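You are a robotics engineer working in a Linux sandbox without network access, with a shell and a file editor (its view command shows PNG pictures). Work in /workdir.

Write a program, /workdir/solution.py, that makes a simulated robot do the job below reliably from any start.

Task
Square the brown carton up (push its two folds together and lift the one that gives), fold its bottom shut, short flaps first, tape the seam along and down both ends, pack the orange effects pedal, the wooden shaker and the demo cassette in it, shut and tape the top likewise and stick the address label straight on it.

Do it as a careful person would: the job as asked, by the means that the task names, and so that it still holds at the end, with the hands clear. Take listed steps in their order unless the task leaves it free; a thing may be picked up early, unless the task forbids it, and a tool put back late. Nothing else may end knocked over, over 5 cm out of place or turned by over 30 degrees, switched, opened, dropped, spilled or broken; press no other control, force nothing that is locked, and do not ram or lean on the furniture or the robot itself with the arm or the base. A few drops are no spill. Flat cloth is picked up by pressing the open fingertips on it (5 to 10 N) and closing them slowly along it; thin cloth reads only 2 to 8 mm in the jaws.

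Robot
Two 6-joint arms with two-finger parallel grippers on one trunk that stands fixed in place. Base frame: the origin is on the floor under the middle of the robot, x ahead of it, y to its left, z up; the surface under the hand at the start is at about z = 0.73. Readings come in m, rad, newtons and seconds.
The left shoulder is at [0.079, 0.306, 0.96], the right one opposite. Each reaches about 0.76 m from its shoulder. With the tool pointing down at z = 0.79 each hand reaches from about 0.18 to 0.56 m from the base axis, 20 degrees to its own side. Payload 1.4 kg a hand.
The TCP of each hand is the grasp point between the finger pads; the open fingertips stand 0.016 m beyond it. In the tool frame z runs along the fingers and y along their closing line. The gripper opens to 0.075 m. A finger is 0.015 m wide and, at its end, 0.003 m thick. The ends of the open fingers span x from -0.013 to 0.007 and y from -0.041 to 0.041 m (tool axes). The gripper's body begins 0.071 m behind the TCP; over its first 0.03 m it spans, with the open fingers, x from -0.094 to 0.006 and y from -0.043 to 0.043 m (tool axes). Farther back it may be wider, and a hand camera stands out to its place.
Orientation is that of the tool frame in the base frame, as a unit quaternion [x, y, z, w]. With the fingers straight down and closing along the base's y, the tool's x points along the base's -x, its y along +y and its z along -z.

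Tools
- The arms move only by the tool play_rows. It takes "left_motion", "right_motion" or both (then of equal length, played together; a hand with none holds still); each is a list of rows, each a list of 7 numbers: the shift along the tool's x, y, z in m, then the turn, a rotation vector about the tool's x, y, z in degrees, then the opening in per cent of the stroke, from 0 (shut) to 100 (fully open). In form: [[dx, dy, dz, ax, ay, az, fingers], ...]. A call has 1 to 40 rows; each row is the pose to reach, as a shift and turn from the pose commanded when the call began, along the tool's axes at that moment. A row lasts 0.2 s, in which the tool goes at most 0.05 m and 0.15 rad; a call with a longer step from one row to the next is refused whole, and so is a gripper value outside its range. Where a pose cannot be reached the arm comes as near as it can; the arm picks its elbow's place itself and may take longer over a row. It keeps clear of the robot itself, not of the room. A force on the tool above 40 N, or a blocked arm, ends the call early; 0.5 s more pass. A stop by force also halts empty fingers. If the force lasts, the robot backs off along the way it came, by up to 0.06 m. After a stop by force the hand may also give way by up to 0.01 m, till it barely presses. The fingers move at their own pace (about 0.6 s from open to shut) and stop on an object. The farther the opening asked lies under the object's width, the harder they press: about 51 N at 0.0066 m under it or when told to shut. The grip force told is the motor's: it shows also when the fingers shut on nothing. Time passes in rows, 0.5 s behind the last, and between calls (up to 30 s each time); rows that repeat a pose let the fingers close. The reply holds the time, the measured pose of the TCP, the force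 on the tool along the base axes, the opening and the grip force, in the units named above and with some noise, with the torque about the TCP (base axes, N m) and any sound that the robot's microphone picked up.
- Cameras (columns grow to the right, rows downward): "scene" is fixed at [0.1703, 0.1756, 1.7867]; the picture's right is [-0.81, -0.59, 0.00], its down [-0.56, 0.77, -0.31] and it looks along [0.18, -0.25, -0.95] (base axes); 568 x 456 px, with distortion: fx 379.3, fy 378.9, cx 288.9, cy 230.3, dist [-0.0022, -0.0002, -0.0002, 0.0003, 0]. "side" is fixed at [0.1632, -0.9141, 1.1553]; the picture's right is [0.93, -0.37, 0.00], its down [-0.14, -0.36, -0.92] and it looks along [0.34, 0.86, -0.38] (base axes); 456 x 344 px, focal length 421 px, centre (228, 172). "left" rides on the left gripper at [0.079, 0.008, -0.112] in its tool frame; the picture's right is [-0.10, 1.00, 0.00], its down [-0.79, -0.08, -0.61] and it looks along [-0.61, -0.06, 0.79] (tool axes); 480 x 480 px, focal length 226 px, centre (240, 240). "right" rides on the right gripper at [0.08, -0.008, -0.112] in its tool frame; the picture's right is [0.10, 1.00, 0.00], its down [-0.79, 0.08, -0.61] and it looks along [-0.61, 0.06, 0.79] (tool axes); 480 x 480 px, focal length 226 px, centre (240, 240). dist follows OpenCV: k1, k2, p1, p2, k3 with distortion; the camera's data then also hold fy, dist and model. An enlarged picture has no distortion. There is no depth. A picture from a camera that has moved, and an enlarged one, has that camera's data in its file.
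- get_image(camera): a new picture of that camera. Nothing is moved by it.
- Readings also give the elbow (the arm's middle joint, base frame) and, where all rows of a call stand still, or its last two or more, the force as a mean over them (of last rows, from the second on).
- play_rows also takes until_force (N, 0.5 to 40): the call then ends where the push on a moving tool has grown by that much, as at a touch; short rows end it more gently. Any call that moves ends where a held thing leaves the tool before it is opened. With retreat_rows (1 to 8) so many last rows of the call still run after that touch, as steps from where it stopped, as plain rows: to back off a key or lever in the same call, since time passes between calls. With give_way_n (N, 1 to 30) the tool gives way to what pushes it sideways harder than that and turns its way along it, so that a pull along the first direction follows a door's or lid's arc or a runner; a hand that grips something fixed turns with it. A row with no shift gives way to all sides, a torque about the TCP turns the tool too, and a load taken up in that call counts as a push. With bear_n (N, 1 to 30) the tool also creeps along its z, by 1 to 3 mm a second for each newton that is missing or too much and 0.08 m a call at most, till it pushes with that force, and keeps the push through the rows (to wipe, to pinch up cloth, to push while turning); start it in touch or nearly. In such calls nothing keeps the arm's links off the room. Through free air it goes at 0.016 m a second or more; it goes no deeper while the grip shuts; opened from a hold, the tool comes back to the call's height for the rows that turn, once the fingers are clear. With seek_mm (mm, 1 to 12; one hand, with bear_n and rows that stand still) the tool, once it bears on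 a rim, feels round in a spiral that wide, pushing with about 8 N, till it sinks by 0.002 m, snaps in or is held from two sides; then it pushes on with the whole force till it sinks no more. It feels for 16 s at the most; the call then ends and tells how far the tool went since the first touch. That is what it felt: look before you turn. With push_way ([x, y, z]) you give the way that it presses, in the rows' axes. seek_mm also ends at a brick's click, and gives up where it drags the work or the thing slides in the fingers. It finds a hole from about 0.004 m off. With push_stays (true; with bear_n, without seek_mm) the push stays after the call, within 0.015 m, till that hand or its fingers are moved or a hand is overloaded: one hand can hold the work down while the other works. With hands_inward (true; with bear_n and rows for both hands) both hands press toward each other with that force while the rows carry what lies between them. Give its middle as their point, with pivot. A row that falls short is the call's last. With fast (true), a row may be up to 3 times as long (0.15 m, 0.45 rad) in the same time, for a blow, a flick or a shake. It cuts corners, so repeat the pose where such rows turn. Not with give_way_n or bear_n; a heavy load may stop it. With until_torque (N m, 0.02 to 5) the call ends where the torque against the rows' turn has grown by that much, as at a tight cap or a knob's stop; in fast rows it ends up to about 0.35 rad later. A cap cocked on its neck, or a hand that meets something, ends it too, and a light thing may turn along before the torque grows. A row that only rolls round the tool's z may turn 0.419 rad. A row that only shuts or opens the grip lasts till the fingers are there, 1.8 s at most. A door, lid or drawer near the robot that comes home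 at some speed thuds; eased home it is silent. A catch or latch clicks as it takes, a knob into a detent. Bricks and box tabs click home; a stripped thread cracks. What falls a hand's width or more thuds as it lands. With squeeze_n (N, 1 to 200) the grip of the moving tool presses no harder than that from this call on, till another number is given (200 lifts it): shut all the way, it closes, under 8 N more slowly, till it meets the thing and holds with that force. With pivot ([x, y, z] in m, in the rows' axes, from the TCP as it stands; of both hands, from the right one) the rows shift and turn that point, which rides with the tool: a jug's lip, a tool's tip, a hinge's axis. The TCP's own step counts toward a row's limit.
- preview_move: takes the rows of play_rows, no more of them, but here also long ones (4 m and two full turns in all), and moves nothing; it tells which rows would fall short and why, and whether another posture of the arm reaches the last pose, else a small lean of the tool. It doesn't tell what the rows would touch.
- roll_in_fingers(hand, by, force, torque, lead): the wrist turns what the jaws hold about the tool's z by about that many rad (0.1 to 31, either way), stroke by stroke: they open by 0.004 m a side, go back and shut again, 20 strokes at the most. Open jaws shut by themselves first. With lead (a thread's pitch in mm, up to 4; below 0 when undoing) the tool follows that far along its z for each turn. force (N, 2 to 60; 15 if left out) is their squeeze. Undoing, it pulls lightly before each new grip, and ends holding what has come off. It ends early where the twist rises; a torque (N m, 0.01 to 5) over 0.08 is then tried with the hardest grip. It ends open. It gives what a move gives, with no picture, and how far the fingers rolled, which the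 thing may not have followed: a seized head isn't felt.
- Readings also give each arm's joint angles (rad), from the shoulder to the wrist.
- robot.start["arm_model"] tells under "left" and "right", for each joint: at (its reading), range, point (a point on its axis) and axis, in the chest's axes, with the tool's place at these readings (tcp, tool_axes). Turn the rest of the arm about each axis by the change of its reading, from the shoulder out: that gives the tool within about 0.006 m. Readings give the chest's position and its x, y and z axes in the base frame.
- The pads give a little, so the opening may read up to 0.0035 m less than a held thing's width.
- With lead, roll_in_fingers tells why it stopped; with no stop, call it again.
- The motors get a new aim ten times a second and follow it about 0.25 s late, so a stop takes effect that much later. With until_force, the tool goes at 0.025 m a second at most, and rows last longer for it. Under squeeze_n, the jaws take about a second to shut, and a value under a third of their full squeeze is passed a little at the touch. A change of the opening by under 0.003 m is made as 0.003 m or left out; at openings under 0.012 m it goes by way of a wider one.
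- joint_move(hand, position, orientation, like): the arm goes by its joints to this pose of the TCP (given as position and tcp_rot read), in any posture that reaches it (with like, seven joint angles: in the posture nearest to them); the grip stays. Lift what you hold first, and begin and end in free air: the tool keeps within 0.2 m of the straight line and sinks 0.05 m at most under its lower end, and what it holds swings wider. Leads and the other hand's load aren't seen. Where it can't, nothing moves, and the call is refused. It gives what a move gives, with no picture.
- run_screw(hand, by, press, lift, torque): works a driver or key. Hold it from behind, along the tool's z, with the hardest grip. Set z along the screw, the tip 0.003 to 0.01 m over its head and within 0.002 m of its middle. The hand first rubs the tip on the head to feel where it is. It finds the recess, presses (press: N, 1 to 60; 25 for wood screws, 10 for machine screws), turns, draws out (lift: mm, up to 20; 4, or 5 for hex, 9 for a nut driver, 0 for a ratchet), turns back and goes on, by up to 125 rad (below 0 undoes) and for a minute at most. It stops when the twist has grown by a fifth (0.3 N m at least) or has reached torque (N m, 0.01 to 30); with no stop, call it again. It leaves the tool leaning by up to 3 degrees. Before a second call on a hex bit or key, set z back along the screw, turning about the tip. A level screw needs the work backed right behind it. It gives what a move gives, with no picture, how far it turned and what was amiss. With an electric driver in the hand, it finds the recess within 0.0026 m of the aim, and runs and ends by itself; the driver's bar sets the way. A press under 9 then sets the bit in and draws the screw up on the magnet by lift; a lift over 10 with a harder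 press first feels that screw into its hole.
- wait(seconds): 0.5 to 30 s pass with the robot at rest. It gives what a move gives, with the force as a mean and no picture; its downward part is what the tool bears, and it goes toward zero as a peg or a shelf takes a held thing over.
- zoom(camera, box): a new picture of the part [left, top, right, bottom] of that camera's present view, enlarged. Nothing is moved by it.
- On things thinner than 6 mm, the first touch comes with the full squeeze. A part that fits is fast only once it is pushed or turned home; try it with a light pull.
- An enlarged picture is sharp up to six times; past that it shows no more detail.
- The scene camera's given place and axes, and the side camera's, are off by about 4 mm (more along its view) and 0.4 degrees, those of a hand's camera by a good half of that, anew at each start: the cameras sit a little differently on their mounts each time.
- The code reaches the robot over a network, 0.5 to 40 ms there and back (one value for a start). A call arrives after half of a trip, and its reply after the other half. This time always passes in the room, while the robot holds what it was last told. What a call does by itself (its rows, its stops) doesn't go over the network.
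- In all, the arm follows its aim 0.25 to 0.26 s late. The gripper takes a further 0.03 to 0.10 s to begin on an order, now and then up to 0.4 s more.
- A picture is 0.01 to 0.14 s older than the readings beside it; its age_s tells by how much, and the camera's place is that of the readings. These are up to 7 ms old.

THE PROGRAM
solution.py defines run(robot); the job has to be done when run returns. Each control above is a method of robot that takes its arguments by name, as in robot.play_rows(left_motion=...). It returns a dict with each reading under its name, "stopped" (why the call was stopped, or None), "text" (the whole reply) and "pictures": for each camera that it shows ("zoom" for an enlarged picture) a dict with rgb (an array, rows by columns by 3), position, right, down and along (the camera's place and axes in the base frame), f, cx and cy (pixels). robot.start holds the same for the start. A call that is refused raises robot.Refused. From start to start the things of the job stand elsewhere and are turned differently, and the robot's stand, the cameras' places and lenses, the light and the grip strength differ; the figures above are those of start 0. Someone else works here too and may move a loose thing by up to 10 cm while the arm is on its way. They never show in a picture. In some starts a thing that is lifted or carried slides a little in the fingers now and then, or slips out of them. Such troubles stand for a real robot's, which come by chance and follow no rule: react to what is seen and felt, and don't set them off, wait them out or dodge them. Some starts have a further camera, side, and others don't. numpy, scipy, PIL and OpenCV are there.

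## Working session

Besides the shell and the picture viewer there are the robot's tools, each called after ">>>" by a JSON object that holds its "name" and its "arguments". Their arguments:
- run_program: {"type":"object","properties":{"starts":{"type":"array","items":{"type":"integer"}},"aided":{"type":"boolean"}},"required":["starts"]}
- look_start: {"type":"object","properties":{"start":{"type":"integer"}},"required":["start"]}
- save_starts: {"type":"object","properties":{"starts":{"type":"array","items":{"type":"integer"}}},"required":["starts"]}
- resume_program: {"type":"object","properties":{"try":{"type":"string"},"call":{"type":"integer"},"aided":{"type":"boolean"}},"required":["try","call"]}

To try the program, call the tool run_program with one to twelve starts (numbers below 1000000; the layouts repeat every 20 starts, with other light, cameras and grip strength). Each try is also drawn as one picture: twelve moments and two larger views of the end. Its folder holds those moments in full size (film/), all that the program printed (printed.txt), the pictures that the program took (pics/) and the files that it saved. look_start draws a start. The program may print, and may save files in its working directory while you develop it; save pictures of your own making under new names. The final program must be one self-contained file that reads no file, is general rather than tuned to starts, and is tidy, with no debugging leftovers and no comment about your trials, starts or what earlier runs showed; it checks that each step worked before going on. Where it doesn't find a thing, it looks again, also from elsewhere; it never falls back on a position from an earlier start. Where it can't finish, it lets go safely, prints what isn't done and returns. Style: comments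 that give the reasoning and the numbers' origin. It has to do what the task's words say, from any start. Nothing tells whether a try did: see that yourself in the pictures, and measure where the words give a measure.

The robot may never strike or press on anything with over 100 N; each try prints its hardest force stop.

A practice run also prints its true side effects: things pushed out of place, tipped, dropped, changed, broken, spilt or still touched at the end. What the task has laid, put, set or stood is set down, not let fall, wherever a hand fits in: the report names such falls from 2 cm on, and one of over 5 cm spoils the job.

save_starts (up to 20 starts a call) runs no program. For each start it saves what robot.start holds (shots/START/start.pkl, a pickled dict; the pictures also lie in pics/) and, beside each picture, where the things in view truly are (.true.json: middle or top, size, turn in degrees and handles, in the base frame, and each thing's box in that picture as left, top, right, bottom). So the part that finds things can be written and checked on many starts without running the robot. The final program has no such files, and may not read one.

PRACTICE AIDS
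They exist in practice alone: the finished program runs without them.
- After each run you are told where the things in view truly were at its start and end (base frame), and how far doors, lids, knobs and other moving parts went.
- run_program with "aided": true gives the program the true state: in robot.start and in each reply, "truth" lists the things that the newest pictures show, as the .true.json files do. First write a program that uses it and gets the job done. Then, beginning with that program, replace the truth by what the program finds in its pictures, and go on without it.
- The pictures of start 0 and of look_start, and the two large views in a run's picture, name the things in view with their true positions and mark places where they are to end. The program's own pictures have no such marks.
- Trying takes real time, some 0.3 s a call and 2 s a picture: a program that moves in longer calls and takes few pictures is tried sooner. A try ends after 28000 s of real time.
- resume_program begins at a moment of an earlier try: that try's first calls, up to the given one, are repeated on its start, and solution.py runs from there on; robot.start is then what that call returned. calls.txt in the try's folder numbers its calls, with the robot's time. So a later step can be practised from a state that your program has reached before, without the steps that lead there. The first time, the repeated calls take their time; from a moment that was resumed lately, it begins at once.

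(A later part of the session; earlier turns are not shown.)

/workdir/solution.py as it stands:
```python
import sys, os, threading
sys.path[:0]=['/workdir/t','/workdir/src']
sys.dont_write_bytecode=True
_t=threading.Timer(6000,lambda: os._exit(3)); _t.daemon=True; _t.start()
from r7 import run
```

View /workdir/v/a.png

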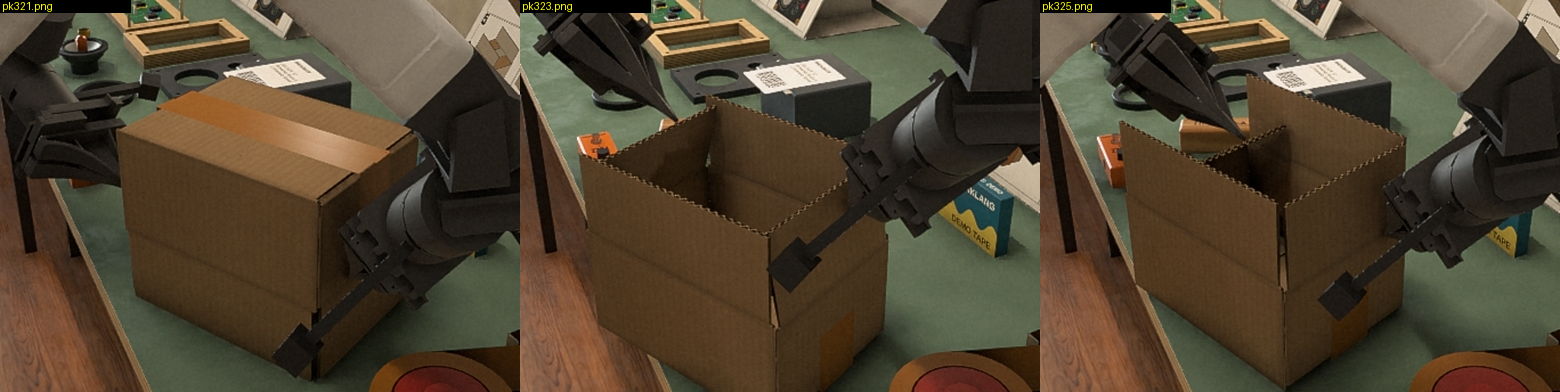

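```bash
cd /workdir; sed -n '/MARK close2/,/MARK seal2/p' runs/108_start70/log.txt | grep -B22 -m1 "peek top" | cut -c1-150; echo ....; sed -n '/MARK close2/,/MARK seal2/p' runs/108_start70/log.txt | grep "^tape\|track" | cut -c1-230; echo; sed -n '/MARK close2/,/MARK seal2/p' runs/108_start34/log.txt | grep "^tape\|track\|!!" | cut -c1-230; sed -n '/MARK pedal/,/MARK shaker/p' runs/108_start34/log.txt | cut -c1-150
```

```text
arrange 0 0.83 1.47 [1.0, 1.0, 1.0, 1.0, 0.93, 1.0, 0.83]
confirm tape gun 0.98 [-2.8  2.1 -0.3]
[534 t=934] taken tape gun right 0.0218 [ 0.26  0.   -0.97]
holder 1.0 [ 0.57  0.   -0.82]
flaps hold it up 15.0 [90. 74. 49. 49.]
[541 t=952] peek held [-0.0342 -0.0023  0.1051] [-2.3  3.4 15.6] th=89 bbf=90 fbf=90 lbf=90 btf=90 ftf=90 ltf=95 rtf=90 [0.488, -0.148, 0.782] -59 90
[542 t=955] roll [-140.  -55.  -10.    0.    0.] [-140.   -1.  -51.] [-0.  1.  1.]
[543 t=957] roll [-118.  -62.  -10.    2.    0.] [-121.    2.  -60.] [3. 0. 1.]
[544 t=959] roll [-120.  -62.  -10.    8.    0.] [-115.    0.  -60.] [ 8. -0.  2.]
[545 t=962] roll [-120.    0.  -10.    6.    0.] [-49. -12.   9.] [-0.  0.  1.]
[546 t=962] peek leg th=89 bbf=90 fbf=90 lbf=90 btf=90 ftf=90 ltf=95 rtf=90 [0.488, -0.148, 0.782] -59 90
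[547 t=964] roll [-120.    4.  -10.    0.    0.] [-120.    3.    7.] [ 2.  1. -0.]
[548 t=965] roll [-108.   24.  -10.    0.    0.] [-109.   -1.   21.] [-0. -0. -0.]
[549 t=966] roll [-100.   18.  -10.    0.    0.] [-101.    2.   19.] [-1.  1.  1.]
[550 t=968] roll [-100.   12.  -10.    0.    7.] [-98.  -7.   5.] [0. 1. 5.]
[551 t=969] roll [-100.    5.   -8.    1.    7.] [-94.  -4.   5.] [1. 0. 7.]
[552 t=969] peek first end th=89 bbf=90 fbf=90 lbf=90 btf=90 ftf=90 ltf=95 rtf=90 [0.488, -0.148, 0.782] -59 90
[556 t=984] roll [20.  5. 15.  1.  7.] [22.  1.  6.] [ 1. -0.  7.]
[557 t=987] roll [50.  6. 35.  1.  7.] [ 60. -25. -30.] [ 0.  0. -0.]
[558 t=991] roll [ 70. -30.  55.   1.   7.] [ 98.   4. -63.] [ 0. -0.  0.]
[559 t=993]   !! ["right hand out of reach, approached as far as the arm can: row 7 (row 7: the arm would meet the robot's body; short by 0.004 m and 
[559 t=993] roll [ 85. -63.  62.   1.   7.] [111.   8. -92.] [ 3.  1. -0.]
[560 t=993] peek top th=89 fbf=90 lbf=90 btf=90 ftf=90 ltf=95 [0.488, -0.148, 0.782] -59 90
....
[588 t=1037] track 0.99 [  0.422  -0.187 -58.56 ] 89 [90. 90. 90. 90.] | true th=89 bbf=90 rbf=90 btf=90 ftf=90 rtf=90 [0.488, -0.148, 0.782] -59 90 err [-0.  0.  1.] 0.4
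tape [[7.7, 7.7, 7.5, 7.9, 8.0, 8.0, 7.8, 7.9, 8.0, 8.2, 7.9, 2.3, -0.1, -0.1, -0.1, -0.1, 8.1], [-1.2, -1.4, -1.2, -1.5, -1.5, -1.3, -1.6, -1.4, -1.4, -1.7, -1.5, -0.4, 0.1, -0.1, -0.0, 0.1, -1.5]]
tape [[-0.0, -0.1, 1.4], [0.1, 0.1, -0.0]]
tape [[7.0, 6.6, 6.5], [-1.3, -1.2, -1.1]]
[660 t=1175] track 0.99 [  0.422  -0.188 -58.539] 89 [90. 90. 90. 90.] | true th=89 bbf=90 fbf=90 rbf=90 btf=90 ftf=90 rtf=90 [0.488, -0.149, 0.782] -59 90 err [-0.  0.  1.] 0.5
tape [[7.9, 7.8, 7.6, 7.9, 7.9, 7.9, 7.8, 7.8, 8.1, 8.1, 7.9, 8.2, 7.8, 7.8, 7.5, 7.6, 8.0], [-1.3, -1.4, -1.2, -1.5, -1.4, -1.3, -1.5, -1.3, -1.4, -1.6, -1.5, -1.6, -1.4, -1.5, -1.4, -1.3, -1.5]]
tape [[5.8, 6.0, 6.0], [-1.1, -0.9, -0.9]]
tape [[6.6, 6.7, 6.7], [-1.2, -1.3, -1.2]]

[642 t=1102] track 0.98 [  0.429  -0.204 -56.458] 89 [90. 90. 90. 90.] | true th=89 bbf=90 rbf=90 btf=90 rtf=90 [0.491, -0.162, 0.782] -57 90 err [ 3. -1.  1.] 0.5
tape [[8.0, 8.0, 8.1, 8.0, -0.0, 0.0, -0.0, -0.1, -0.1, -0.1, 0.0, -0.0, -0.1, -0.1, -0.1, -0.1, 8.4], [-1.3, -1.5, -1.4, -1.5, 0.1, 0.2, 0.2, 0.2, 0.3, 0.2, 0.1, 0.2, 0.2, 0.1, 0.0, 0.0, -1.6]]
tape [[7.1, 7.3, 7.2], [-1.4, -1.3, -1.1]]
tape [[6.8, 7.3, 7.9], [-1.2, -1.2, -1.4]]
[718 t=1244] track 0.98 [  0.429  -0.205 -56.305] 89 [90. 90. 90. 90.] | true th=89 bbf=90 rbf=90 btf=90 rtf=90 [0.491, -0.162, 0.782] -56 90 err [ 3. -2.  1.] -0.3
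tape [[8.2, 8.0, 7.9, 7.9, 8.0, 7.9, 7.7, 7.6, 7.9, 7.8, 7.8, 7.7, 8.0, 8.1, 8.1, 8.1, 8.3], [-1.4, -1.5, -1.4, -1.4, -1.6, -1.3, -1.3, -1.4, -1.3, -1.5, -1.5, -1.5, -1.5, -1.4, -1.4, -1.4, -1.6]]
tape [[7.3, 7.4, 7.2], [-1.3, -1.3, -1.1]]
tape [[6.6, 6.7, 7.9], [-1.0, -1.1, -1.4]]
MARK pedal call 368 t=646 real 49 MB 263
shift cassette left 4.88 [ 0.262   0.1015 59.9473] [ 0.26  0.06 60.  ]
confirm cassette 0.9 [-0.6 -1.3 -0.2]
[378 t=660] taken cassette left 0.0163 [-0.26 -0.   -0.97]
shift shaker left 1.85 [  0.3854   0.0481 106.483 ] [ 0.32 -0.02 60.  ]
confirm shaker 0.91 [-3.6  0.7  2.9]
TROUBLE ne 15, in <lambda>
    *[(f"pack the {name}", lambda name=name: self.pack(self.things[name])) for name in STOWAGE],
                                             ~~~~~~~~~^^^^^^^^^^^^^^^^^^^
  File "/workdir/src/o_pack.py", line 15, in pack
    self.fetch(thing, uses(thing))
    ~~~~~~~~~~^^^^^^^^^^^^^^^^^^^^
  File "/workdir/src/j_handle.py", line 327, in fetch
    self.shift(thing, frames[ease > 0.3], (ease + self.nearness(thing, frames))[ease > 0.3])
    ~~~~~~~~~~^^^^^^^^^^^^^^^^^^^^^^^^^^^^^^^^^^^^^^^^^^^^^^^^^^^^^^^^^^^^^^^^^^^^^^^^^^^^^^
  File "/workdir/src/j_handle.py", line 306, in shift
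    raise Cramped(f"the {thing.name} can't be moved")
a_base.Cramped: the shaker can't be moved

[404 t=700] track 0.98 [  0.44   -0.196 -53.45 ] 89 [0. 0. 0. 0.] | true th=89  [0.501, -0.152, 0.782] -54 90 err [1. 1. 1.] 0.5
places [  0.44  -0.22 -54.  ] [1.38 0.86]
arrange 4 0.62 1.29 [0.7, 1.0, 1.0, 0.71]
drag [  0.4397  -0.1957 -53.4504] [  0.44  -0.22 -54.  ] 4
[413 t=718] track 0.97 [  0.441  -0.215 -53.162] 89 [0. 0. 0. 0.] | true th=89  [0.502, -0.17, 0.782] -53 90 err [1. 0. 1.] -0.2
uncover 1.44 0.5 1.0
arrange 221 1.0 1.6 [1.0, 1.0, 1.0, 1.0]
drag [  0.4412  -0.2146 -53.1615] [  0.4   -0.31 -50.  ] 5
[425 t=734] track 0.98 [  0.403  -0.304 -49.707] 89 [0. 0. 0. 0.] | true th=89  [0.46, -0.256, 0.782] -50 90 err [2. 0. 1.] 0.3
shift shaker right 2.34 [ 0.411  -0.0066 86.9129] [ 0.38 -0.02 30.  ]
confirm shaker 0.72 [ 2.7  4.5 -2.8]
[432 t=750] taken shaker right 0.0376 [ 0.61 -0.35 -0.71]
resync right 0.016 0.04
resync right 0.014 0.05
confirm shaker 0.99 [ 3.6  4.5 -0.1]
[449 t=776] taken shaker right 0.0353 [ 0.22 -0.   -0.98]
stow shaker -5 0.224 0.78 [0.27 0.37 0.46 0.54 0.64 0.76]
confirm carton 0.76 [ 5.3 -2.5 -3.3]
release [-28. -41.  50.] [-0.4  1.2 -0.3] 0.0353
MARK shaker call 460 t=793 real 130 MB 263
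```

```bash
cd /workdir; wc -l src/*.py; cat go.sh; cat tr.sh
```

```text
   221 src/a_base.py
   166 src/b_body.py
   253 src/c_space.py
   108 src/d_sight.py
    14 src/e_sizes.py
   166 src/f_look.py
   302 src/g_things.py
   160 src/h_survey.py
   369 src/j_handle.py
   267 src/k_open.py
   250 src/l_fold.py
   261 src/m_tape.py
   143 src/n_turn.py
   102 src/o_pack.py
   101 src/p_label.py
    94 src/q_job.py
  2977 total
#!/bin/bash
# go.sh module [seconds] : make solution.py a stub that runs t/<module>.run, with a watchdog
cat > /workdir/solution.py <<EOT
import sys, os, threading
sys.path[:0]=['/workdir/t','/workdir/src']
sys.dont_write_bytecode=True
_t=threading.Timer(${2:-1500},lambda: os._exit(3)); _t.daemon=True; _t.start()
from $1 import run
EOT
#!/bin/bash
# tr.sh [run]: marks and each distinct trouble (with the functions it came from)
n=${1:-$(ls -d /workdir/runs/*/ | sort | tail -1 | xargs basename | cut -c1-3)}
for d in /workdir/runs/${n}_*; do echo "== $(basename $d): $(awk '{printf "%s:%s ",$1,$2}' $d/marks.txt 2>/dev/null)"
awk '/^\[[0-9]+ t=/{c=$1} /^TROUBLE/{f=""} /^  File/{f=f" "$NF} /^[A-Za-z_.]*(Failed|Slipped|Error|Refused|Exception)/{n=split(f,a," "); print "  ",c,a[n-2],a[n-1],a[n],substr($0,1,110); f=""}' $d/log.txt | awk '{k=$0; sub(/^ *\[[0-9]+/,"",k); if(!(k in s)){s[k]=1; print}}' | head -${2:-4}; done
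```

```bash
cd /workdir; cat src/g_things.py
```

```text
from f_look import *


def disc(x, y, radius, z0, z1):
    rim = vec(x, y, 0) + radius * heading(np.arange(0, 360, 15))
    return np.vstack([rim + z0 * UP, rim + z1 * UP])


def upright(length, width, height):
    return span((-length / 2, length / 2), (-width / 2, width / 2), (0, height))


def place_of(frame):
    return np.r_[frame.p[:2], bearing(frame.R[:, 0])]


class Thing:
    """A rigid thing, known by its colours and its shape. Its frame has z up and lies on the bench.

    The first colour is its own mark; the others are further ones, or what its edges blur into.
    `hulls` are the convex parts that have these colours, `blocks` all that it fills.
    """

    berth = 0.0  # the further room that it needs from the moving carton
    bother = 0.8  # what it counts against a plan if it has to be put aside
    least_match = 0.65

    def __init__(self, name, colours, hulls, blocks):
        self.name, self.colours, self.hulls, self.blocks = name, colours, hulls, blocks
        self.frame = self.home = None  # where it is (None in a hand or in the carton), and where it was first seen

    def shape(self, frame=None):
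        return [(frame or self.frame)(hull) for hull in self.hulls]

    def solid(self, frame=None):
        return [block.within(frame or self.frame, self.name) for block in self.blocks]

    def middle(self, frame=None):
        return (frame or self.frame)(np.vstack(self.hulls).mean(0))

    def evidence(self, picture, ignore):
        """Evidence of the thing's colours, with its print and knobs filled in and the `ignore` hulls left out."""
        evidence = picture.evidence(*self.colours)
        if ignore:
            evidence = evidence * (silhouette(picture.view, ignore) == 0)
        inside = ndimage.binary_fill_holes(evidence > 0) & (picture.evidence("bench") <= 0)
        return np.where(inside, np.abs(evidence), evidence)

    def fit(self, pictures, guess, ignore=(), steps=(0.012, 0.012, 10), rounds=3):
        """The best place near `guess` (x, y, degrees), and how well it matches in the best picture."""
        maps = [self.evidence(picture, ignore) for picture in pictures]

        def score(place):
            shape = self.shape(flat_pose(*place))
            return sum(covered(picture.view, evidence, shape) for picture, evidence in zip(pictures, maps))

        place = best_fit(score, guess, steps, rounds)
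        shape = self.shape(flat_pose(*place))
        return place, max(agreement(picture.view, evidence, shape) for picture, evidence in zip(pictures, maps))

    def candidates(self, picture, allowed, ignore=()):
        """(place, match) wherever the picture may show the thing, the best first; allowed(point) limits the search."""
        view, evidence, found = picture.view, self.evidence(picture, ignore), []
        middle, mark = np.vstack(self.hulls).mean(0), picture.evidence(self.colours[0]) > 0

        def merit(fit):
            shape = self.shape(flat_pose(*fit[0]))
            on_another = any(cv2.pointPolygonTest(cv2.convexHull(np.float32(hull[:, :2])), part.mean(0)[:2].tolist(), False) > 0
                             for hull in ignore for part in shape)
            return fit[1] + 2 * covered(view, evidence, shape) / (silhouette(view, shape).sum() + 1) - 0.5 * on_another

        for pixels in blobs(ndimage.binary_opening(evidence > 0), 12)[:25]:
            point = view.hit(pixels.mean(0), BENCH + middle[2])
            if not allowed(point) or mark[pixels[:, 1], pixels[:, 0]].mean() < 0.08:
                continue
            # A patch may be the whole thing or its first part alone.
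            for centre in np.unique([middle, self.hulls[0].mean(0)], axis=0):
                places = [np.r_[(point - turn(UP, angle) @ centre)[:2], angle] for angle in range(0, 360, 20)]
                shapes = [self.shape(flat_pose(*place)) for place in places]
                if 0.2 < len(pixels) / (silhouette(view, shapes[0]).sum() + 1) < 4:
                    scores = np.array([covered(view, evidence, shape) for shape in shapes])
                    peaks = np.flatnonzero(scores == ndimage.maximum_filter1d(scores, 5, mode="wrap"))
                    found += [self.fit([picture], places[k], ignore, rounds=2) for k in peaks[np.argsort(-scores[peaks])[:2]]]
        return sorted((fit for fit in found if fit[1] > 0.5), key=merit, reverse=True)

    def hints(self, picture, allowed, ignore=()):
        """Points where a coarse picture has specks of the thing's own colour, the largest first."""
        mark = (picture.evidence(self.colours[0]) > 0) & (self.evidence(picture, ignore) != 0)
        points = [picture.view.hit(pixels.mean(0), BENCH + 0.03) for pixels in blobs(ndimage.binary_dilation(mark, iterations=2), 30)]
        return [point for point in points if allowed(point)]


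class Flap:
    """A flap of the standing carton: the middle of its hinge, its wall's outward normal, the hinge's direction."""

    def __init__(self, hinge, out):
        self.hinge, self.out, self.along = hinge, out, np.cross(UP, out)

    def direction(self, angle):
        """From the hinge to the free edge, with the flap folded inward by this angle."""
        return np.multiply.outer(cos(angle), UP) - np.multiply.outer(sin(angle), self.out)

    def normal(self, angle):
        return self.direction(angle - 90)

    def point(self, angle, radius, off=0.0):
        return self.hinge + radius * self.direction(angle) + off * self.normal(angle)


class Carton(Thing):
    """The carton: flat, lying on a long wall with its open end toward the robot, or standing with that end up.

    Its frame has x along the long walls, to the right. It lies under the lower wall's middle, or the standing
    carton's. The sides are 0 and 1 (short; left and right) and 2 and 3 (long; lower or near, and upper or far).
    """

    def __init__(self):
        super().__init__("carton", ("card",), FLAT, [])
        # The angle between the walls; those of the flaps at the end being worked on, and how many of them have been
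        # folded; whether the other end is shut.
        self.reshape(stance="flat", shear=88.0, flaps=np.zeros(4), folded=0, sealed=False)

    def depth(self):
        """From the middle of the walls to the end that isn't being worked on."""
        return RIM + (CARD / 2 if self.sealed else FLAP)

    def panels(self, shear=None, flaps=None):
        """In the carton's frame: the four walls, the four flaps, and those of the other end."""
        shear, flaps = self.shear if shear is None else shear, self.flaps if flaps is None else flaps
        across, tube = heading(shear), Pose(self.depth() * UP)
        if self.stance != "standing":
            tube = Pose((SHORT * across[0], 0, SHORT * across[1] + CARD / 2), turn(vec(1, 0, 0), 90))
        sides = [(s * vec(LONG, 0, 0), s * across, SHORT, LOW_RIM, 0.071) for s in (-1, 1)]
        sides += [(s * SHORT * across, -s * vec(1, 0, 0), LONG, RIM, 0.103) for s in (-1, 1)]
        walls, ends = [], ([], [])
        for (middle, along, half, rim, flap_half), angle in zip(sides, flaps):
            out = np.cross(along, UP)
            walls.append(Block("wall", tube * Pose(middle, np.column_stack([out, along, UP])), (CARD, 2 * half, 2 * rim)))
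            for end, way, bend in zip(ends, (UP, -UP), (angle, 90.0 * self.sealed)):
                line = way * cos(bend) - out * sin(bend)
                frame = Pose(middle + rim * way + FLAP / 2 * line, np.column_stack([np.cross(along, line), along, line]))
                end.append(Block("flap", tube * frame, (CARD, 2 * flap_half, FLAP)))
        return walls + ends[0] + ends[1]

    def reshape(self, **state):
        self.__dict__.update(state)
        self.hulls = FLAT if self.stance == "flat" else [panel.corners() for panel in self.panels()]
        points = np.vstack(self.hulls)
        self.blocks = [span(*np.column_stack([points.min(0), points.max(0)]))]

    def parts(self, which=range(8), **state):
        """Some of the panels, in the base frame."""
        panels = self.panels(**state)
        return [panels[k].within(self.frame) for k in which]

    def top(self):
        """The standing carton's height with its flaps shut."""
        return self.depth() + RIM + CARD / 2

    def body(self):
        return upright(2 * LONG + CARD, 2 * SHORT + CARD, self.top()).within(self.frame, "carton")

    def flap(self, side, frame=None):
        wall = self.panels()[side].within(frame or self.frame)
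        return Flap(wall.frame(0, 0, wall.half[2]), wall.frame.R[:, 0])

    def track(self, picture, ignore):
        """Fit place and shear to a picture, near where they were; returns how well that matches."""
        if self.stance == "flat":
            place, match = self.fit([picture], place_of(self.frame), ignore)
        else:
            evidence = self.evidence(picture, ignore)

            def shape(x, flaps=None):
                return [flat_pose(*x[:3])(panel.corners()) for panel in self.panels(x[3], flaps)]

            x = best_fit(lambda x: covered(picture.view, evidence, shape(x)), np.r_[place_of(self.frame), self.shear],
                         (0.02, 0.02, 8, 8 * (not self.sealed)), 4)
            place, match = x[:3], agreement(picture.view, evidence, shape(x))
            flaps = self.flaps
            if match < 0.93 and self.stance == "standing" and 0 < flaps.sum() < 360:
                # A flap may not stand as its fold should have left it.
                bent = np.flatnonzero(flaps)

                def angles(values):
                    return np.bincount(bent, np.clip(values, 1, 90), 4)

                flaps = angles(best_fit(lambda values: covered(picture.view, evidence, shape(x, angles(values))), flaps[bent], 25 + 0 * bent))
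                match = agreement(picture.view, evidence, shape(x, flaps))
            if match > 0.8:
                self.reshape(shear=x[3], flaps=flaps)
        if match > 0.8:
            self.frame = flat_pose(*place)
        return match

    def guesses(self, picture, stances, allowed, ignore):
        """(match, a carton) for these stances on each large patch of card in a picture."""
        view, evidence = picture.view, self.evidence(picture, ignore)
        patches = [pixels for pixels in blobs(ndimage.binary_opening(evidence > 0, iterations=2), 2000)
                   if allowed(view.hit(pixels.mean(0), BENCH + 0.08))]
        for pixels, stance in itertools.product(patches[:2], stances):
            other = copy.copy(self)
            other.reshape(stance=stance, shear=self.shear if self.sealed else 85.0)
            corners = np.vstack(other.hulls)
            # An open tube shows only thin walls, which fit nothing but their very place; its outline leads there.
            outline = cv2.fillConvexPoly(np.full_like(evidence, -1), cv2.convexHull(pixels.astype(np.int32)), 1)

            def score(place):
                return covered(view, outline, [flat_pose(*place)(corners)])

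            point = view.hit(cv2.convexHull(pixels.astype(np.int32))[:, 0].mean(0), BENCH + corners[:, 2].mean())
            for angle in (-150, -110, -70, -30):
                place, guess = np.r_[(point - turn(UP, angle) @ corners.mean(0))[:2], angle], copy.copy(other)
                guess.frame = flat_pose(*best_fit(score, place, (0.03, 0.03, 10), 2))
                yield guess.track(picture, ignore), guess


def the_things():
    """The things of the job, with their sizes as measured on pictures. The long side of each is its x."""
    pedal = Thing("effects pedal", ("orange", "tape", "yellow"), [upright(0.092, 0.039, 0.031).corners()], [upright(0.092, 0.04, 0.039)])
    bar = np.array([(x, 0.0185 * cos(a), 0.018 + 0.0185 * sin(a)) for x in (-0.05, 0.05) for a in range(0, 360, 15)])
    bar[:, 1:] = np.clip((bar[:, 1:] - (0, 0.018)) * 1.13, -0.018, 0.018) + (0, 0.018)  # a square with round corners
    shaker = Thing("shaker", ("wood", "card"), [bar], [upright(0.1, 0.036, 0.036)])
    box = upright(0.109, 0.017, 0.07)
    cassette = Thing("cassette", ("blue", "yellow"), [box.corners()], [box])
    cassette.berth = 0.03  # it stands on edge and falls at a touch, and a sliding carton strays by that much
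    cassette.least_match = 0.5  # seen from above, its sides are dull; nothing else is blue
    # The tape gun lies on its side, its handle toward -x and its roller at the far end.
    handle = span((-0.153, -0.023), (-0.029, -0.005), (0.013, 0.045))
    gun = Thing("tape gun", ("red", "tape", "orange"), [disc(0.036, 0.009, 0.054, 0.005, 0.053), handle.corners()],
                [handle, span((-0.018, 0.09), (-0.045, 0.063), (0, 0.058)), span((0.09, 0.155), (-0.065, -0.005), (0, 0.058))])
    gun.bother = 1.2  # it needs the most room, and has to be put back
    # The label lies on its feeder, 75 mm high, and stands out 23 mm over the front (toward -x).
    sheet = span((-0.057, 0.057), (-0.038, 0.038), (0.0745, 0.0755))
    label = Thing("label", ("white",), [sheet.corners()], [span((-0.034, 0.086), (-0.06, 0.06), (0, 0.075)), sheet])
    return {thing.name: thing for thing in (Carton(), pedal, cassette, gun, label, shaker)}


class Ground:
    """The bench seen from above on a 5 mm grid: its extent, and what else stands on it."""

    STEP = 0.005

    def __init__(self, picture, known):
        xs, ys = np.meshgrid(np.arange(0, 1, self.STEP), np.arange(-0.9, 0.7, self.STEP), indexing="ij")
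        self.points = np.stack([xs, ys, 0 * xs + BENCH], -1)
        pixels = picture.view.pixel(self.points).astype(np.float32)

        def from_above(mask):
            return cv2.remap(mask.astype(np.uint8), pixels[..., 0], pixels[..., 1], cv2.INTER_NEAREST) > 0

        green = ndimage.binary_opening(from_above(picture.evidence("bench") > 0), iterations=2)
        seen = ndimage.binary_erosion(from_above(~picture.hidden), iterations=4)
        # The bench is a rectangle. Its corners may be out of sight, so it is laid along the edge that shows best.
        hull = cv2.convexHull(np.vstack(blobs(green, 400)).astype(np.int32))[:, 0]
        border = ndimage.binary_dilation(green, iterations=2) & seen
        shown = [np.sum(border & (cv2.line(np.zeros(green.shape), a.tolist(), b.tolist(), 1) > 0)) for a, b in zip(hull, np.roll(hull, -1, 0))]
        corners = self.at(hull)
        axes = turn(UP, bearing((np.roll(corners, -1, 0) - corners)[np.argmax(shown)]))[:2, :2]
        (x0, y0), (x1, y1) = (corners @ axes).min(0), (corners @ axes).max(0)
        self.rim = vec((x0, y0), (x1, y0), (x1, y1), (x0, y1)) @ axes.T
        mine = cv2.dilate(silhouette(picture.view, known), np.ones((7, 7), np.uint8)) if known else np.zeros_like(picture.hidden)
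        unknown = ~green & seen & from_above(mine == 0) & (self.depth(self.points) > 0.01)
        white = ndimage.binary_closing(from_above(picture.evidence("white") > 0) & unknown, iterations=3)
        self.blocks = [self.sign(self.at(patch)) for patch in blobs(ndimage.binary_opening(white, iterations=2), 500)]
        unknown &= ~ndimage.binary_fill_holes(white) & (self.depth(self.points) > 0.05)  # the robot's head may overlap the edge
        for patch in blobs(ndimage.binary_opening(unknown), 20):
            (x, y), size, angle = cv2.minAreaRect(self.at(patch))
            if len(patch) < 6000 and not any(block.distance(vec(x, y, BENCH)) < 0.1 for block in self.blocks if block.name == "sign"):
                # The parts of other jobs are low: none of those within reach is over 6 cm.
                self.blocks.append(upright(size[0] + self.STEP, size[1] + self.STEP, 0.06).within(flat_pose(x, y, angle), "part"))
        self.blocks.append(self.beside())

    def beside(self):
        """Room to be left alone off the bench's right end, out of the scene camera's sight: a music stand's desk is there.

        Pictures of the hand's camera put it from 0.33 m behind the bench's front edge and 57 mm off its end.
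        """
        corner, far = np.roll(self.rim, -1 - int(self.inside(np.zeros(3)).argmin()), 0)[:2]
        return span((0.31, 0.5), (-0.6, -0.05), (0.14, 0.5)).within(flat_pose(*corner, bearing(far - corner)), "desk")

    def at(self, patch):
        return self.points[patch[:, 1], patch[:, 0], :2].astype(np.float32)

    @staticmethod
    def sign(points):
        """An instruction sheet that stands on its longest edge facing the robot: 0.3 m high, leaning back 30 degrees."""
        rim = cv2.approxPolyDP(cv2.convexHull(points), 0.012, True)[:, 0].astype(float)
        sides = np.roll(rim, -1, 0) - rim
        k = int(np.argmax(-sides[:, 1]))
        frame = flat_pose(*(rim[k] + sides[k] / 2), bearing(sides[k]) + 90)
        width = np.linalg.norm(sides[k]) / 2 + 0.01
        return span((0, 0.15), (-width, width), (-0.05, 0.31)).within(frame * Pose(R=turn(vec(0, 1, 0), 30)), "sign")

    def inside(self, points):
        """How far points lie inside each of the bench's four edges."""
        sides = unit(np.roll(self.rim, -1, 0) - self.rim)
        inward = np.stack([-sides[:, 1], sides[:, 0]], -1)
        return points[..., :2] @ inward.T - dot(self.rim, inward)

    def depth(self, points):
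        return self.inside(points).min(-1)
```

```bash
cd /workdir; cat src/n_turn.py; cat src/q_job.py
```

```text
from m_tape import *

# The carton's height with the one end shut, and then with both.
FIRST_TOP, SECOND_TOP = FLAP + 2 * RIM + CARD / 2, 2 * RIM + CARD
# Held between two fingertips under its centre of gravity and a little in front of it, the carton swings over when lifted,
# and hangs 40 to 65 degrees short of upright. Their way from there (ahead, up, the left hand's roll): up, rolling to help
# it on; down till its edge is on the bench; and ahead, round that edge.
SWING = ((0, 0, 20), (0, 0.02, 20), (0, 0.045, 15), (-0.005, 0.065, 5), (-0.01, 0.065, -20),
         (-0.015, 0.04, -20), (0.005, 0.042, -20), (0.025, 0.038, -20), (0.035, 0.02, -20), (0.04, -0.004, -20))
PIVOT = vec(0, -0.026, 0.089)
# How much each hand likes to point which way. The left one rolls: square to the wall, its fingertips would walk off their spot.
SWING_AIM = {"left": 4 * vec(0.83, -0.3, -0.47), "right": 0.5 * vec(-1, 0, 0)}
SWING_ROOM = span((-0.108, 0.108), (-0.165, 0.105), (0.02, 0.27))
SLAB = span((-0.108, 0.108), (-0.2, 0.115), (-0.05, 0.3))  # between the planes of its end walls: no place for the arms then


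class Turner(Taper):
    """Chooses where the carton is worked on, brings it there and turns it over."""

    def work_room(self, frames, tops):
        """The stations that matter most for the choice of a work place, and the balls swept there."""
        stations, swept = [], [placed(self.footprint().balls(0.02), frames)]
        for top in tops:
            own, balls = self.strip_room(frames, top)
            stations += own + [("left", holding(frames, top + rise, 42), 0.06, []) for rise in (0, 0.08)]
            swept.append(balls)
        if FIRST_TOP in tops:
            swept.append(placed(SWING_ROOM.balls(0.02), frames))
        return stations, np.concatenate(swept, -2)

    @staticmethod
    def footprint():
        return upright(2 * LONG + CARD, 2 * SHORT + 0.02, FIRST_TOP)

    def work_places(self, tops, frames=None):
        """Frames for the standing carton, the best first, and their worth for closing it at these heights."""
        taped = self.carton.stance == "standing" and self.carton.flaps.min() == 90  # then it can only be slid straight
        step, bearings = (0.01, place_of(self.carton.frame)[2:]) if taped else (0.02, np.arange(-70, -45, 4))
        frames = frames or flat_pose(*grid(np.arange(0.38, 0.53, step), np.arange(-0.32, -0.07, step), bearings))
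        worth, ease = self.judge(*self.work_room(frames, tops))
        worth += 15 * np.minimum(self.ground.depth(frames(self.footprint().corners()[::2] * 0.8)).min(-1), 0)
        # Of equally good places, those in the middle of what the arms can do leave the most room for error.
        worth -= 2 * np.linalg.norm(frames.p[:, :2] - (0.45, -0.2), axis=1) + np.abs(bearing(frames.R[..., 0]) + 57) / 100
        order = np.argsort(-worth)[:300]
        frames, worth, ease = frames[order], worth[order], ease[order]
        styles = np.array([(0.06, -45, 65, -60), (0.06, -45, 65, -30), (0.03, -45, 65, -60), (0.085, -45, 65, -45), (0.085, -30, 65, -30)], float).T
        more = [self.anchors(frames, top, styles)[1].max(0) for top in tops]
        if FIRST_TOP in tops:
            more.append(self.swing_ease(frames) + 0.1)
        worth += comfort(np.min([ease] + more, 0)) - comfort(ease)
        order = np.argsort(-worth)[:24]
        log("places", np.round(place_of(frames[order[0]]), 3), np.round(worth[order[[0, -1]]], 2))  #D
        return frames[order], worth[order]

    def reserve(self, tops):
        """Keep the best work place free of loose things from now on."""
        frames = self.work_places(tops)[0][:1]
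        stations, swept = self.work_room(frames, tops)
        self.zone = self.room_for(stations, 0, swept)
        self.site = [upright(2 * LONG + 0.03, 2 * SHORT + 0.03, FIRST_TOP).within(frames[0])]

    def bring_to_work(self, tops):
        """Slide the carton back if it has strayed to where the gun can't follow it."""
        for _ in range(3):
            here = self.work_places(tops, Pose.stack([self.carton.frame]))[1][0]
            frames, worth = self.work_places(tops)
            if here > min(worth[0] - 0.35, 0.9):
                return
            self.drag(frames, worth)

    def turn_over(self):
        """Turn the carton from its open end onto the taped one."""
        carton = self.carton
        for pivot in PIVOT - np.outer((0, 0.004, 0.01, 0.018), (0, 1, 0)):
            if not carton.sealed:
                self.swing(pivot)
                self.track("lying")
            self.stand((SECOND_TOP,))
            # The two ends have the same outline; only the tape tells them apart.
            if np.linalg.norm(np.median(self.seam_contrast(), 0) - self.tape_look) > 0.6 * np.linalg.norm(self.tape_look):
                self.reserve((SECOND_TOP,))
                return self.bring_to_work((SECOND_TOP,))
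            carton.reshape(sealed=False, flaps=np.full(4, 90.0))
        raise Failed("the carton does not turn over")

    def stand(self, tops):
        for _ in range(3):
            if self.carton.stance == "lying":
                self.stand_up(*self.work_places(tops))
        if self.carton.stance == "lying":
            raise Failed("the carton does not stand up")

    @staticmethod
    def swinging(hand, frame, axes, k, gap=0.0, pivot=PIVOT):
        """A hand with its fingertips at an end wall, at stage k of the swing; its axes are given in the carton's frame."""
        ahead, up, roll = SWING[k]
        return frame * tipped(pivot + vec(SIDE[hand] * (LONG + CARD / 2 + gap), ahead, up), axes @ turn(UP, roll * (hand == "left")))

    def swing_stations(self, hand, frame, axes):
        return [(hand, self.swinging(hand, frame, axes, k, gap), 0.0, []) for k, gap in ((0, 0.03), (0, 0), (4, 0), (-1, 0.02))]

    def swing_ease(self, frames):
        """For each frame: the ease of the right hand, which has to reach round the carton to turn it over."""
        arm, eases = self.arm["right"], []
        for style in vec((135, 50, 45), (135, 60, -165), (120, 70, 165), (135, 40, -150)):
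            stations = self.swing_stations("right", frames, leaning(*style))
            links = arm_balls(arm, arm.solve(stations[1][1])[0], np.zeros((0, 4)))
            links[..., :3] = (links[..., :3] - frames.p[:, None]) @ frames.R
            eases.append(np.minimum(self.rate(stations, self.fixed()), clearance(links, [SLAB]) / 0.025))
        return np.max(eases, 0)

    def swing(self, pivot):
        carton = self.carton
        frame, u = carton.frame, carton.frame.R[:, 0]
        axes = {}
        for h in HANDS:
            some = turn(vec(0, 1, 0), SIDE[h] * 90) @ orientations(60)
            axes[h] = some[self.styles_for(lambda _, i: [(*station[:3], [SLAB.within(frame)]) for station in self.swing_stations(h, frame, some[i])],
                                           1, some[..., 2] @ SWING_AIM[h])]
        self.arrange([station for h in HANDS for station in self.swing_stations(h, frame, axes[h])], 0.0,
                     placed(SWING_ROOM.balls(0.02), frame)[None])
        log("swing", [np.round(axes[h][0, :, 2], 2) for h in HANDS])  #D

        def tool(hand, k, gap=0.0):
            return self.swinging(hand, frame, axes[hand][0], k, gap, pivot)

        def squeezing(hand, k, force=6.5):
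            """Enough to bear the carton's 1 N, and too little to keep it from swinging."""
            return self.pressing(hand, tool(hand, k), -SIDE[hand] * force * u + 0.5 * UP)

        for h in HANDS:
            self.reach(h, tool(h, 1, 0.03), 0.0)
        self.move({h: [tool(h, 0, 0.012), squeezing(h, 0, 2), squeezing(h, 0)] for h in HANDS}, speed=0.04, hold=2)
        peek(self, "swing " + " ".join(f"{np.round(1000 * frame.inv()(self.tip(h)))} {np.round(self.force(h) @ frame.R)}" for h in HANDS))  #D
        self.move({h: [squeezing(h, k) for k in range(1, 5)] for h in HANDS}, speed=0.04, spin=20, hold=4)
        peek(self, "hangs")  #D
        self.move({h: [squeezing(h, k) for k in range(5, len(SWING))] for h in HANDS}, speed=0.03, hold=2)
        peek(self, "down")  #D
        self.move({h: [tool(h, -1), tool(h, -2, 0.03)] for h in HANDS}, speed=0.05)
        carton.frame = frame * Pose((0, 2 * pivot[1] + SWING[-1][0], 0))
        carton.reshape(sealed=True, shear=89.0, flaps=np.zeros(4), folded=0)  # the shut flaps have squared it
        for h in HANDS:
            self.park(h, self.obstacles(), np.vstack(carton.shape()))
from p_label import *


class Worker(Labeller):
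    """The whole job."""

    def steps(self):
        """Each step goes on from whatever it finds, so it can be tried again."""
        return [("find the things", self.survey),
                ("square the carton up", lambda: (self.reserve((FIRST_TOP, SECOND_TOP)), self.square())),
                ("stand it up", lambda: self.stand((FIRST_TOP, SECOND_TOP))),
                ("fold its bottom shut", self.shut),
                ("tape the bottom", self.secure),
                ("turn it over", self.turn_over),
                *[(f"pack the {name}", lambda name=name: self.pack(self.things[name])) for name in STOWAGE],
                ("fold its top shut", self.shut),
                ("tape the top", self.secure),
                ("stick the label on", self.label),
                ("put the tape gun back", self.tidy)]

    def shut(self):
        if self.carton.sealed and not self.carton.folded:
            self.bring_to_work((SECOND_TOP,))
        self.close()
        self.bring_to_work((self.carton.top(),))

    def secure(self):
        """Tape an end; a long flap that stands too upright to be held down is first folded anew."""
        long_flaps = self.carton.flaps[2:]
        if long_flaps.min() < 35:
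            self.doubt(2 + long_flaps.argmin())
            self.shut()
        self.seal()

    def tidy(self):
        """Lay the tape gun where it was found, or as near to that as the carton lets it."""
        gun = self.things["tape gun"]
        self.find(gun)
        far, angle = gun.frame.gap(gun.home)
        if far > 0.025 or angle > 15 * DEG:
            shifts = flat_pose(*grid((-0.02, 0, 0.02), (-0.02, 0, 0.02), (-15, 0, 15)))
            frames = gun.home * Pose(shifts.p - BENCH * UP, shifts.R)
            frames = frames[self.has_room(gun, frames)]
            self.shift(gun, frames, -10 * np.linalg.norm(frames.p - gun.home.p, axis=1) - np.abs(bearing((gun.home.inv() * frames).R[..., 0])) / 50)
        for hand in HANDS:
            self.park(hand, self.obstacles(), np.vstack(self.carton.shape()))

    def withdraw(self):
        """Set down what the hands hold, and take them clear."""
        for hand in HANDS:
            if hand not in self.held:
                now = self.pose(hand)
                self.move({hand: [now] + [self.width(hand) + 0.01] * 3 + [now * Pose(-0.04 * UP)]}, speed=0.06, squeeze_n=200)
                self.load[hand] = np.zeros((0, 4))
                self.park(hand, self.obstacles(), WORK_AREA)
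        for hand, (thing, _) in list(self.held.items()):
            if self.width(hand) < 0.01:
                self.lost(hand)
            else:
                self.put(hand, self.last_seen)

    def attempt(self, step):
        """Try a step up to four times; returns what went wrong the last time, or None."""
        carton, failure, self.least_ease = self.carton, None, 0.0
        for _ in range(4):
            try:
                if failure:
                    self.withdraw()
                    if carton.frame is not None:
                        self.track("flat", "lying", "standing")
                if isinstance(failure, Cramped):
                    self.least_ease -= 0.1
                    if carton.stance == "standing":
                        self.drag(*self.work_places((carton.top(),)))
                    elif carton.stance == "flat":
                        self.lay_out()
                step()
                return None
            except Exception as trouble:  # whatever it is, the hands must not be left in the work
                log("TROUBLE", traceback.format_exc()[-700:])  #D
                failure = trouble
        return failure


def run(robot):
    worker = Worker(robot)
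    steps = worker.steps()
    for k, (_, step) in enumerate(steps):
        failure = worker.attempt(step)
        if failure:
            worker.attempt(worker.withdraw)
            print(f"Stopped, because {failure}. Not done: " + "; ".join(name for name, _ in steps[k:]) + ".")
            return
    print("The carton is packed, taped and labelled.")
```

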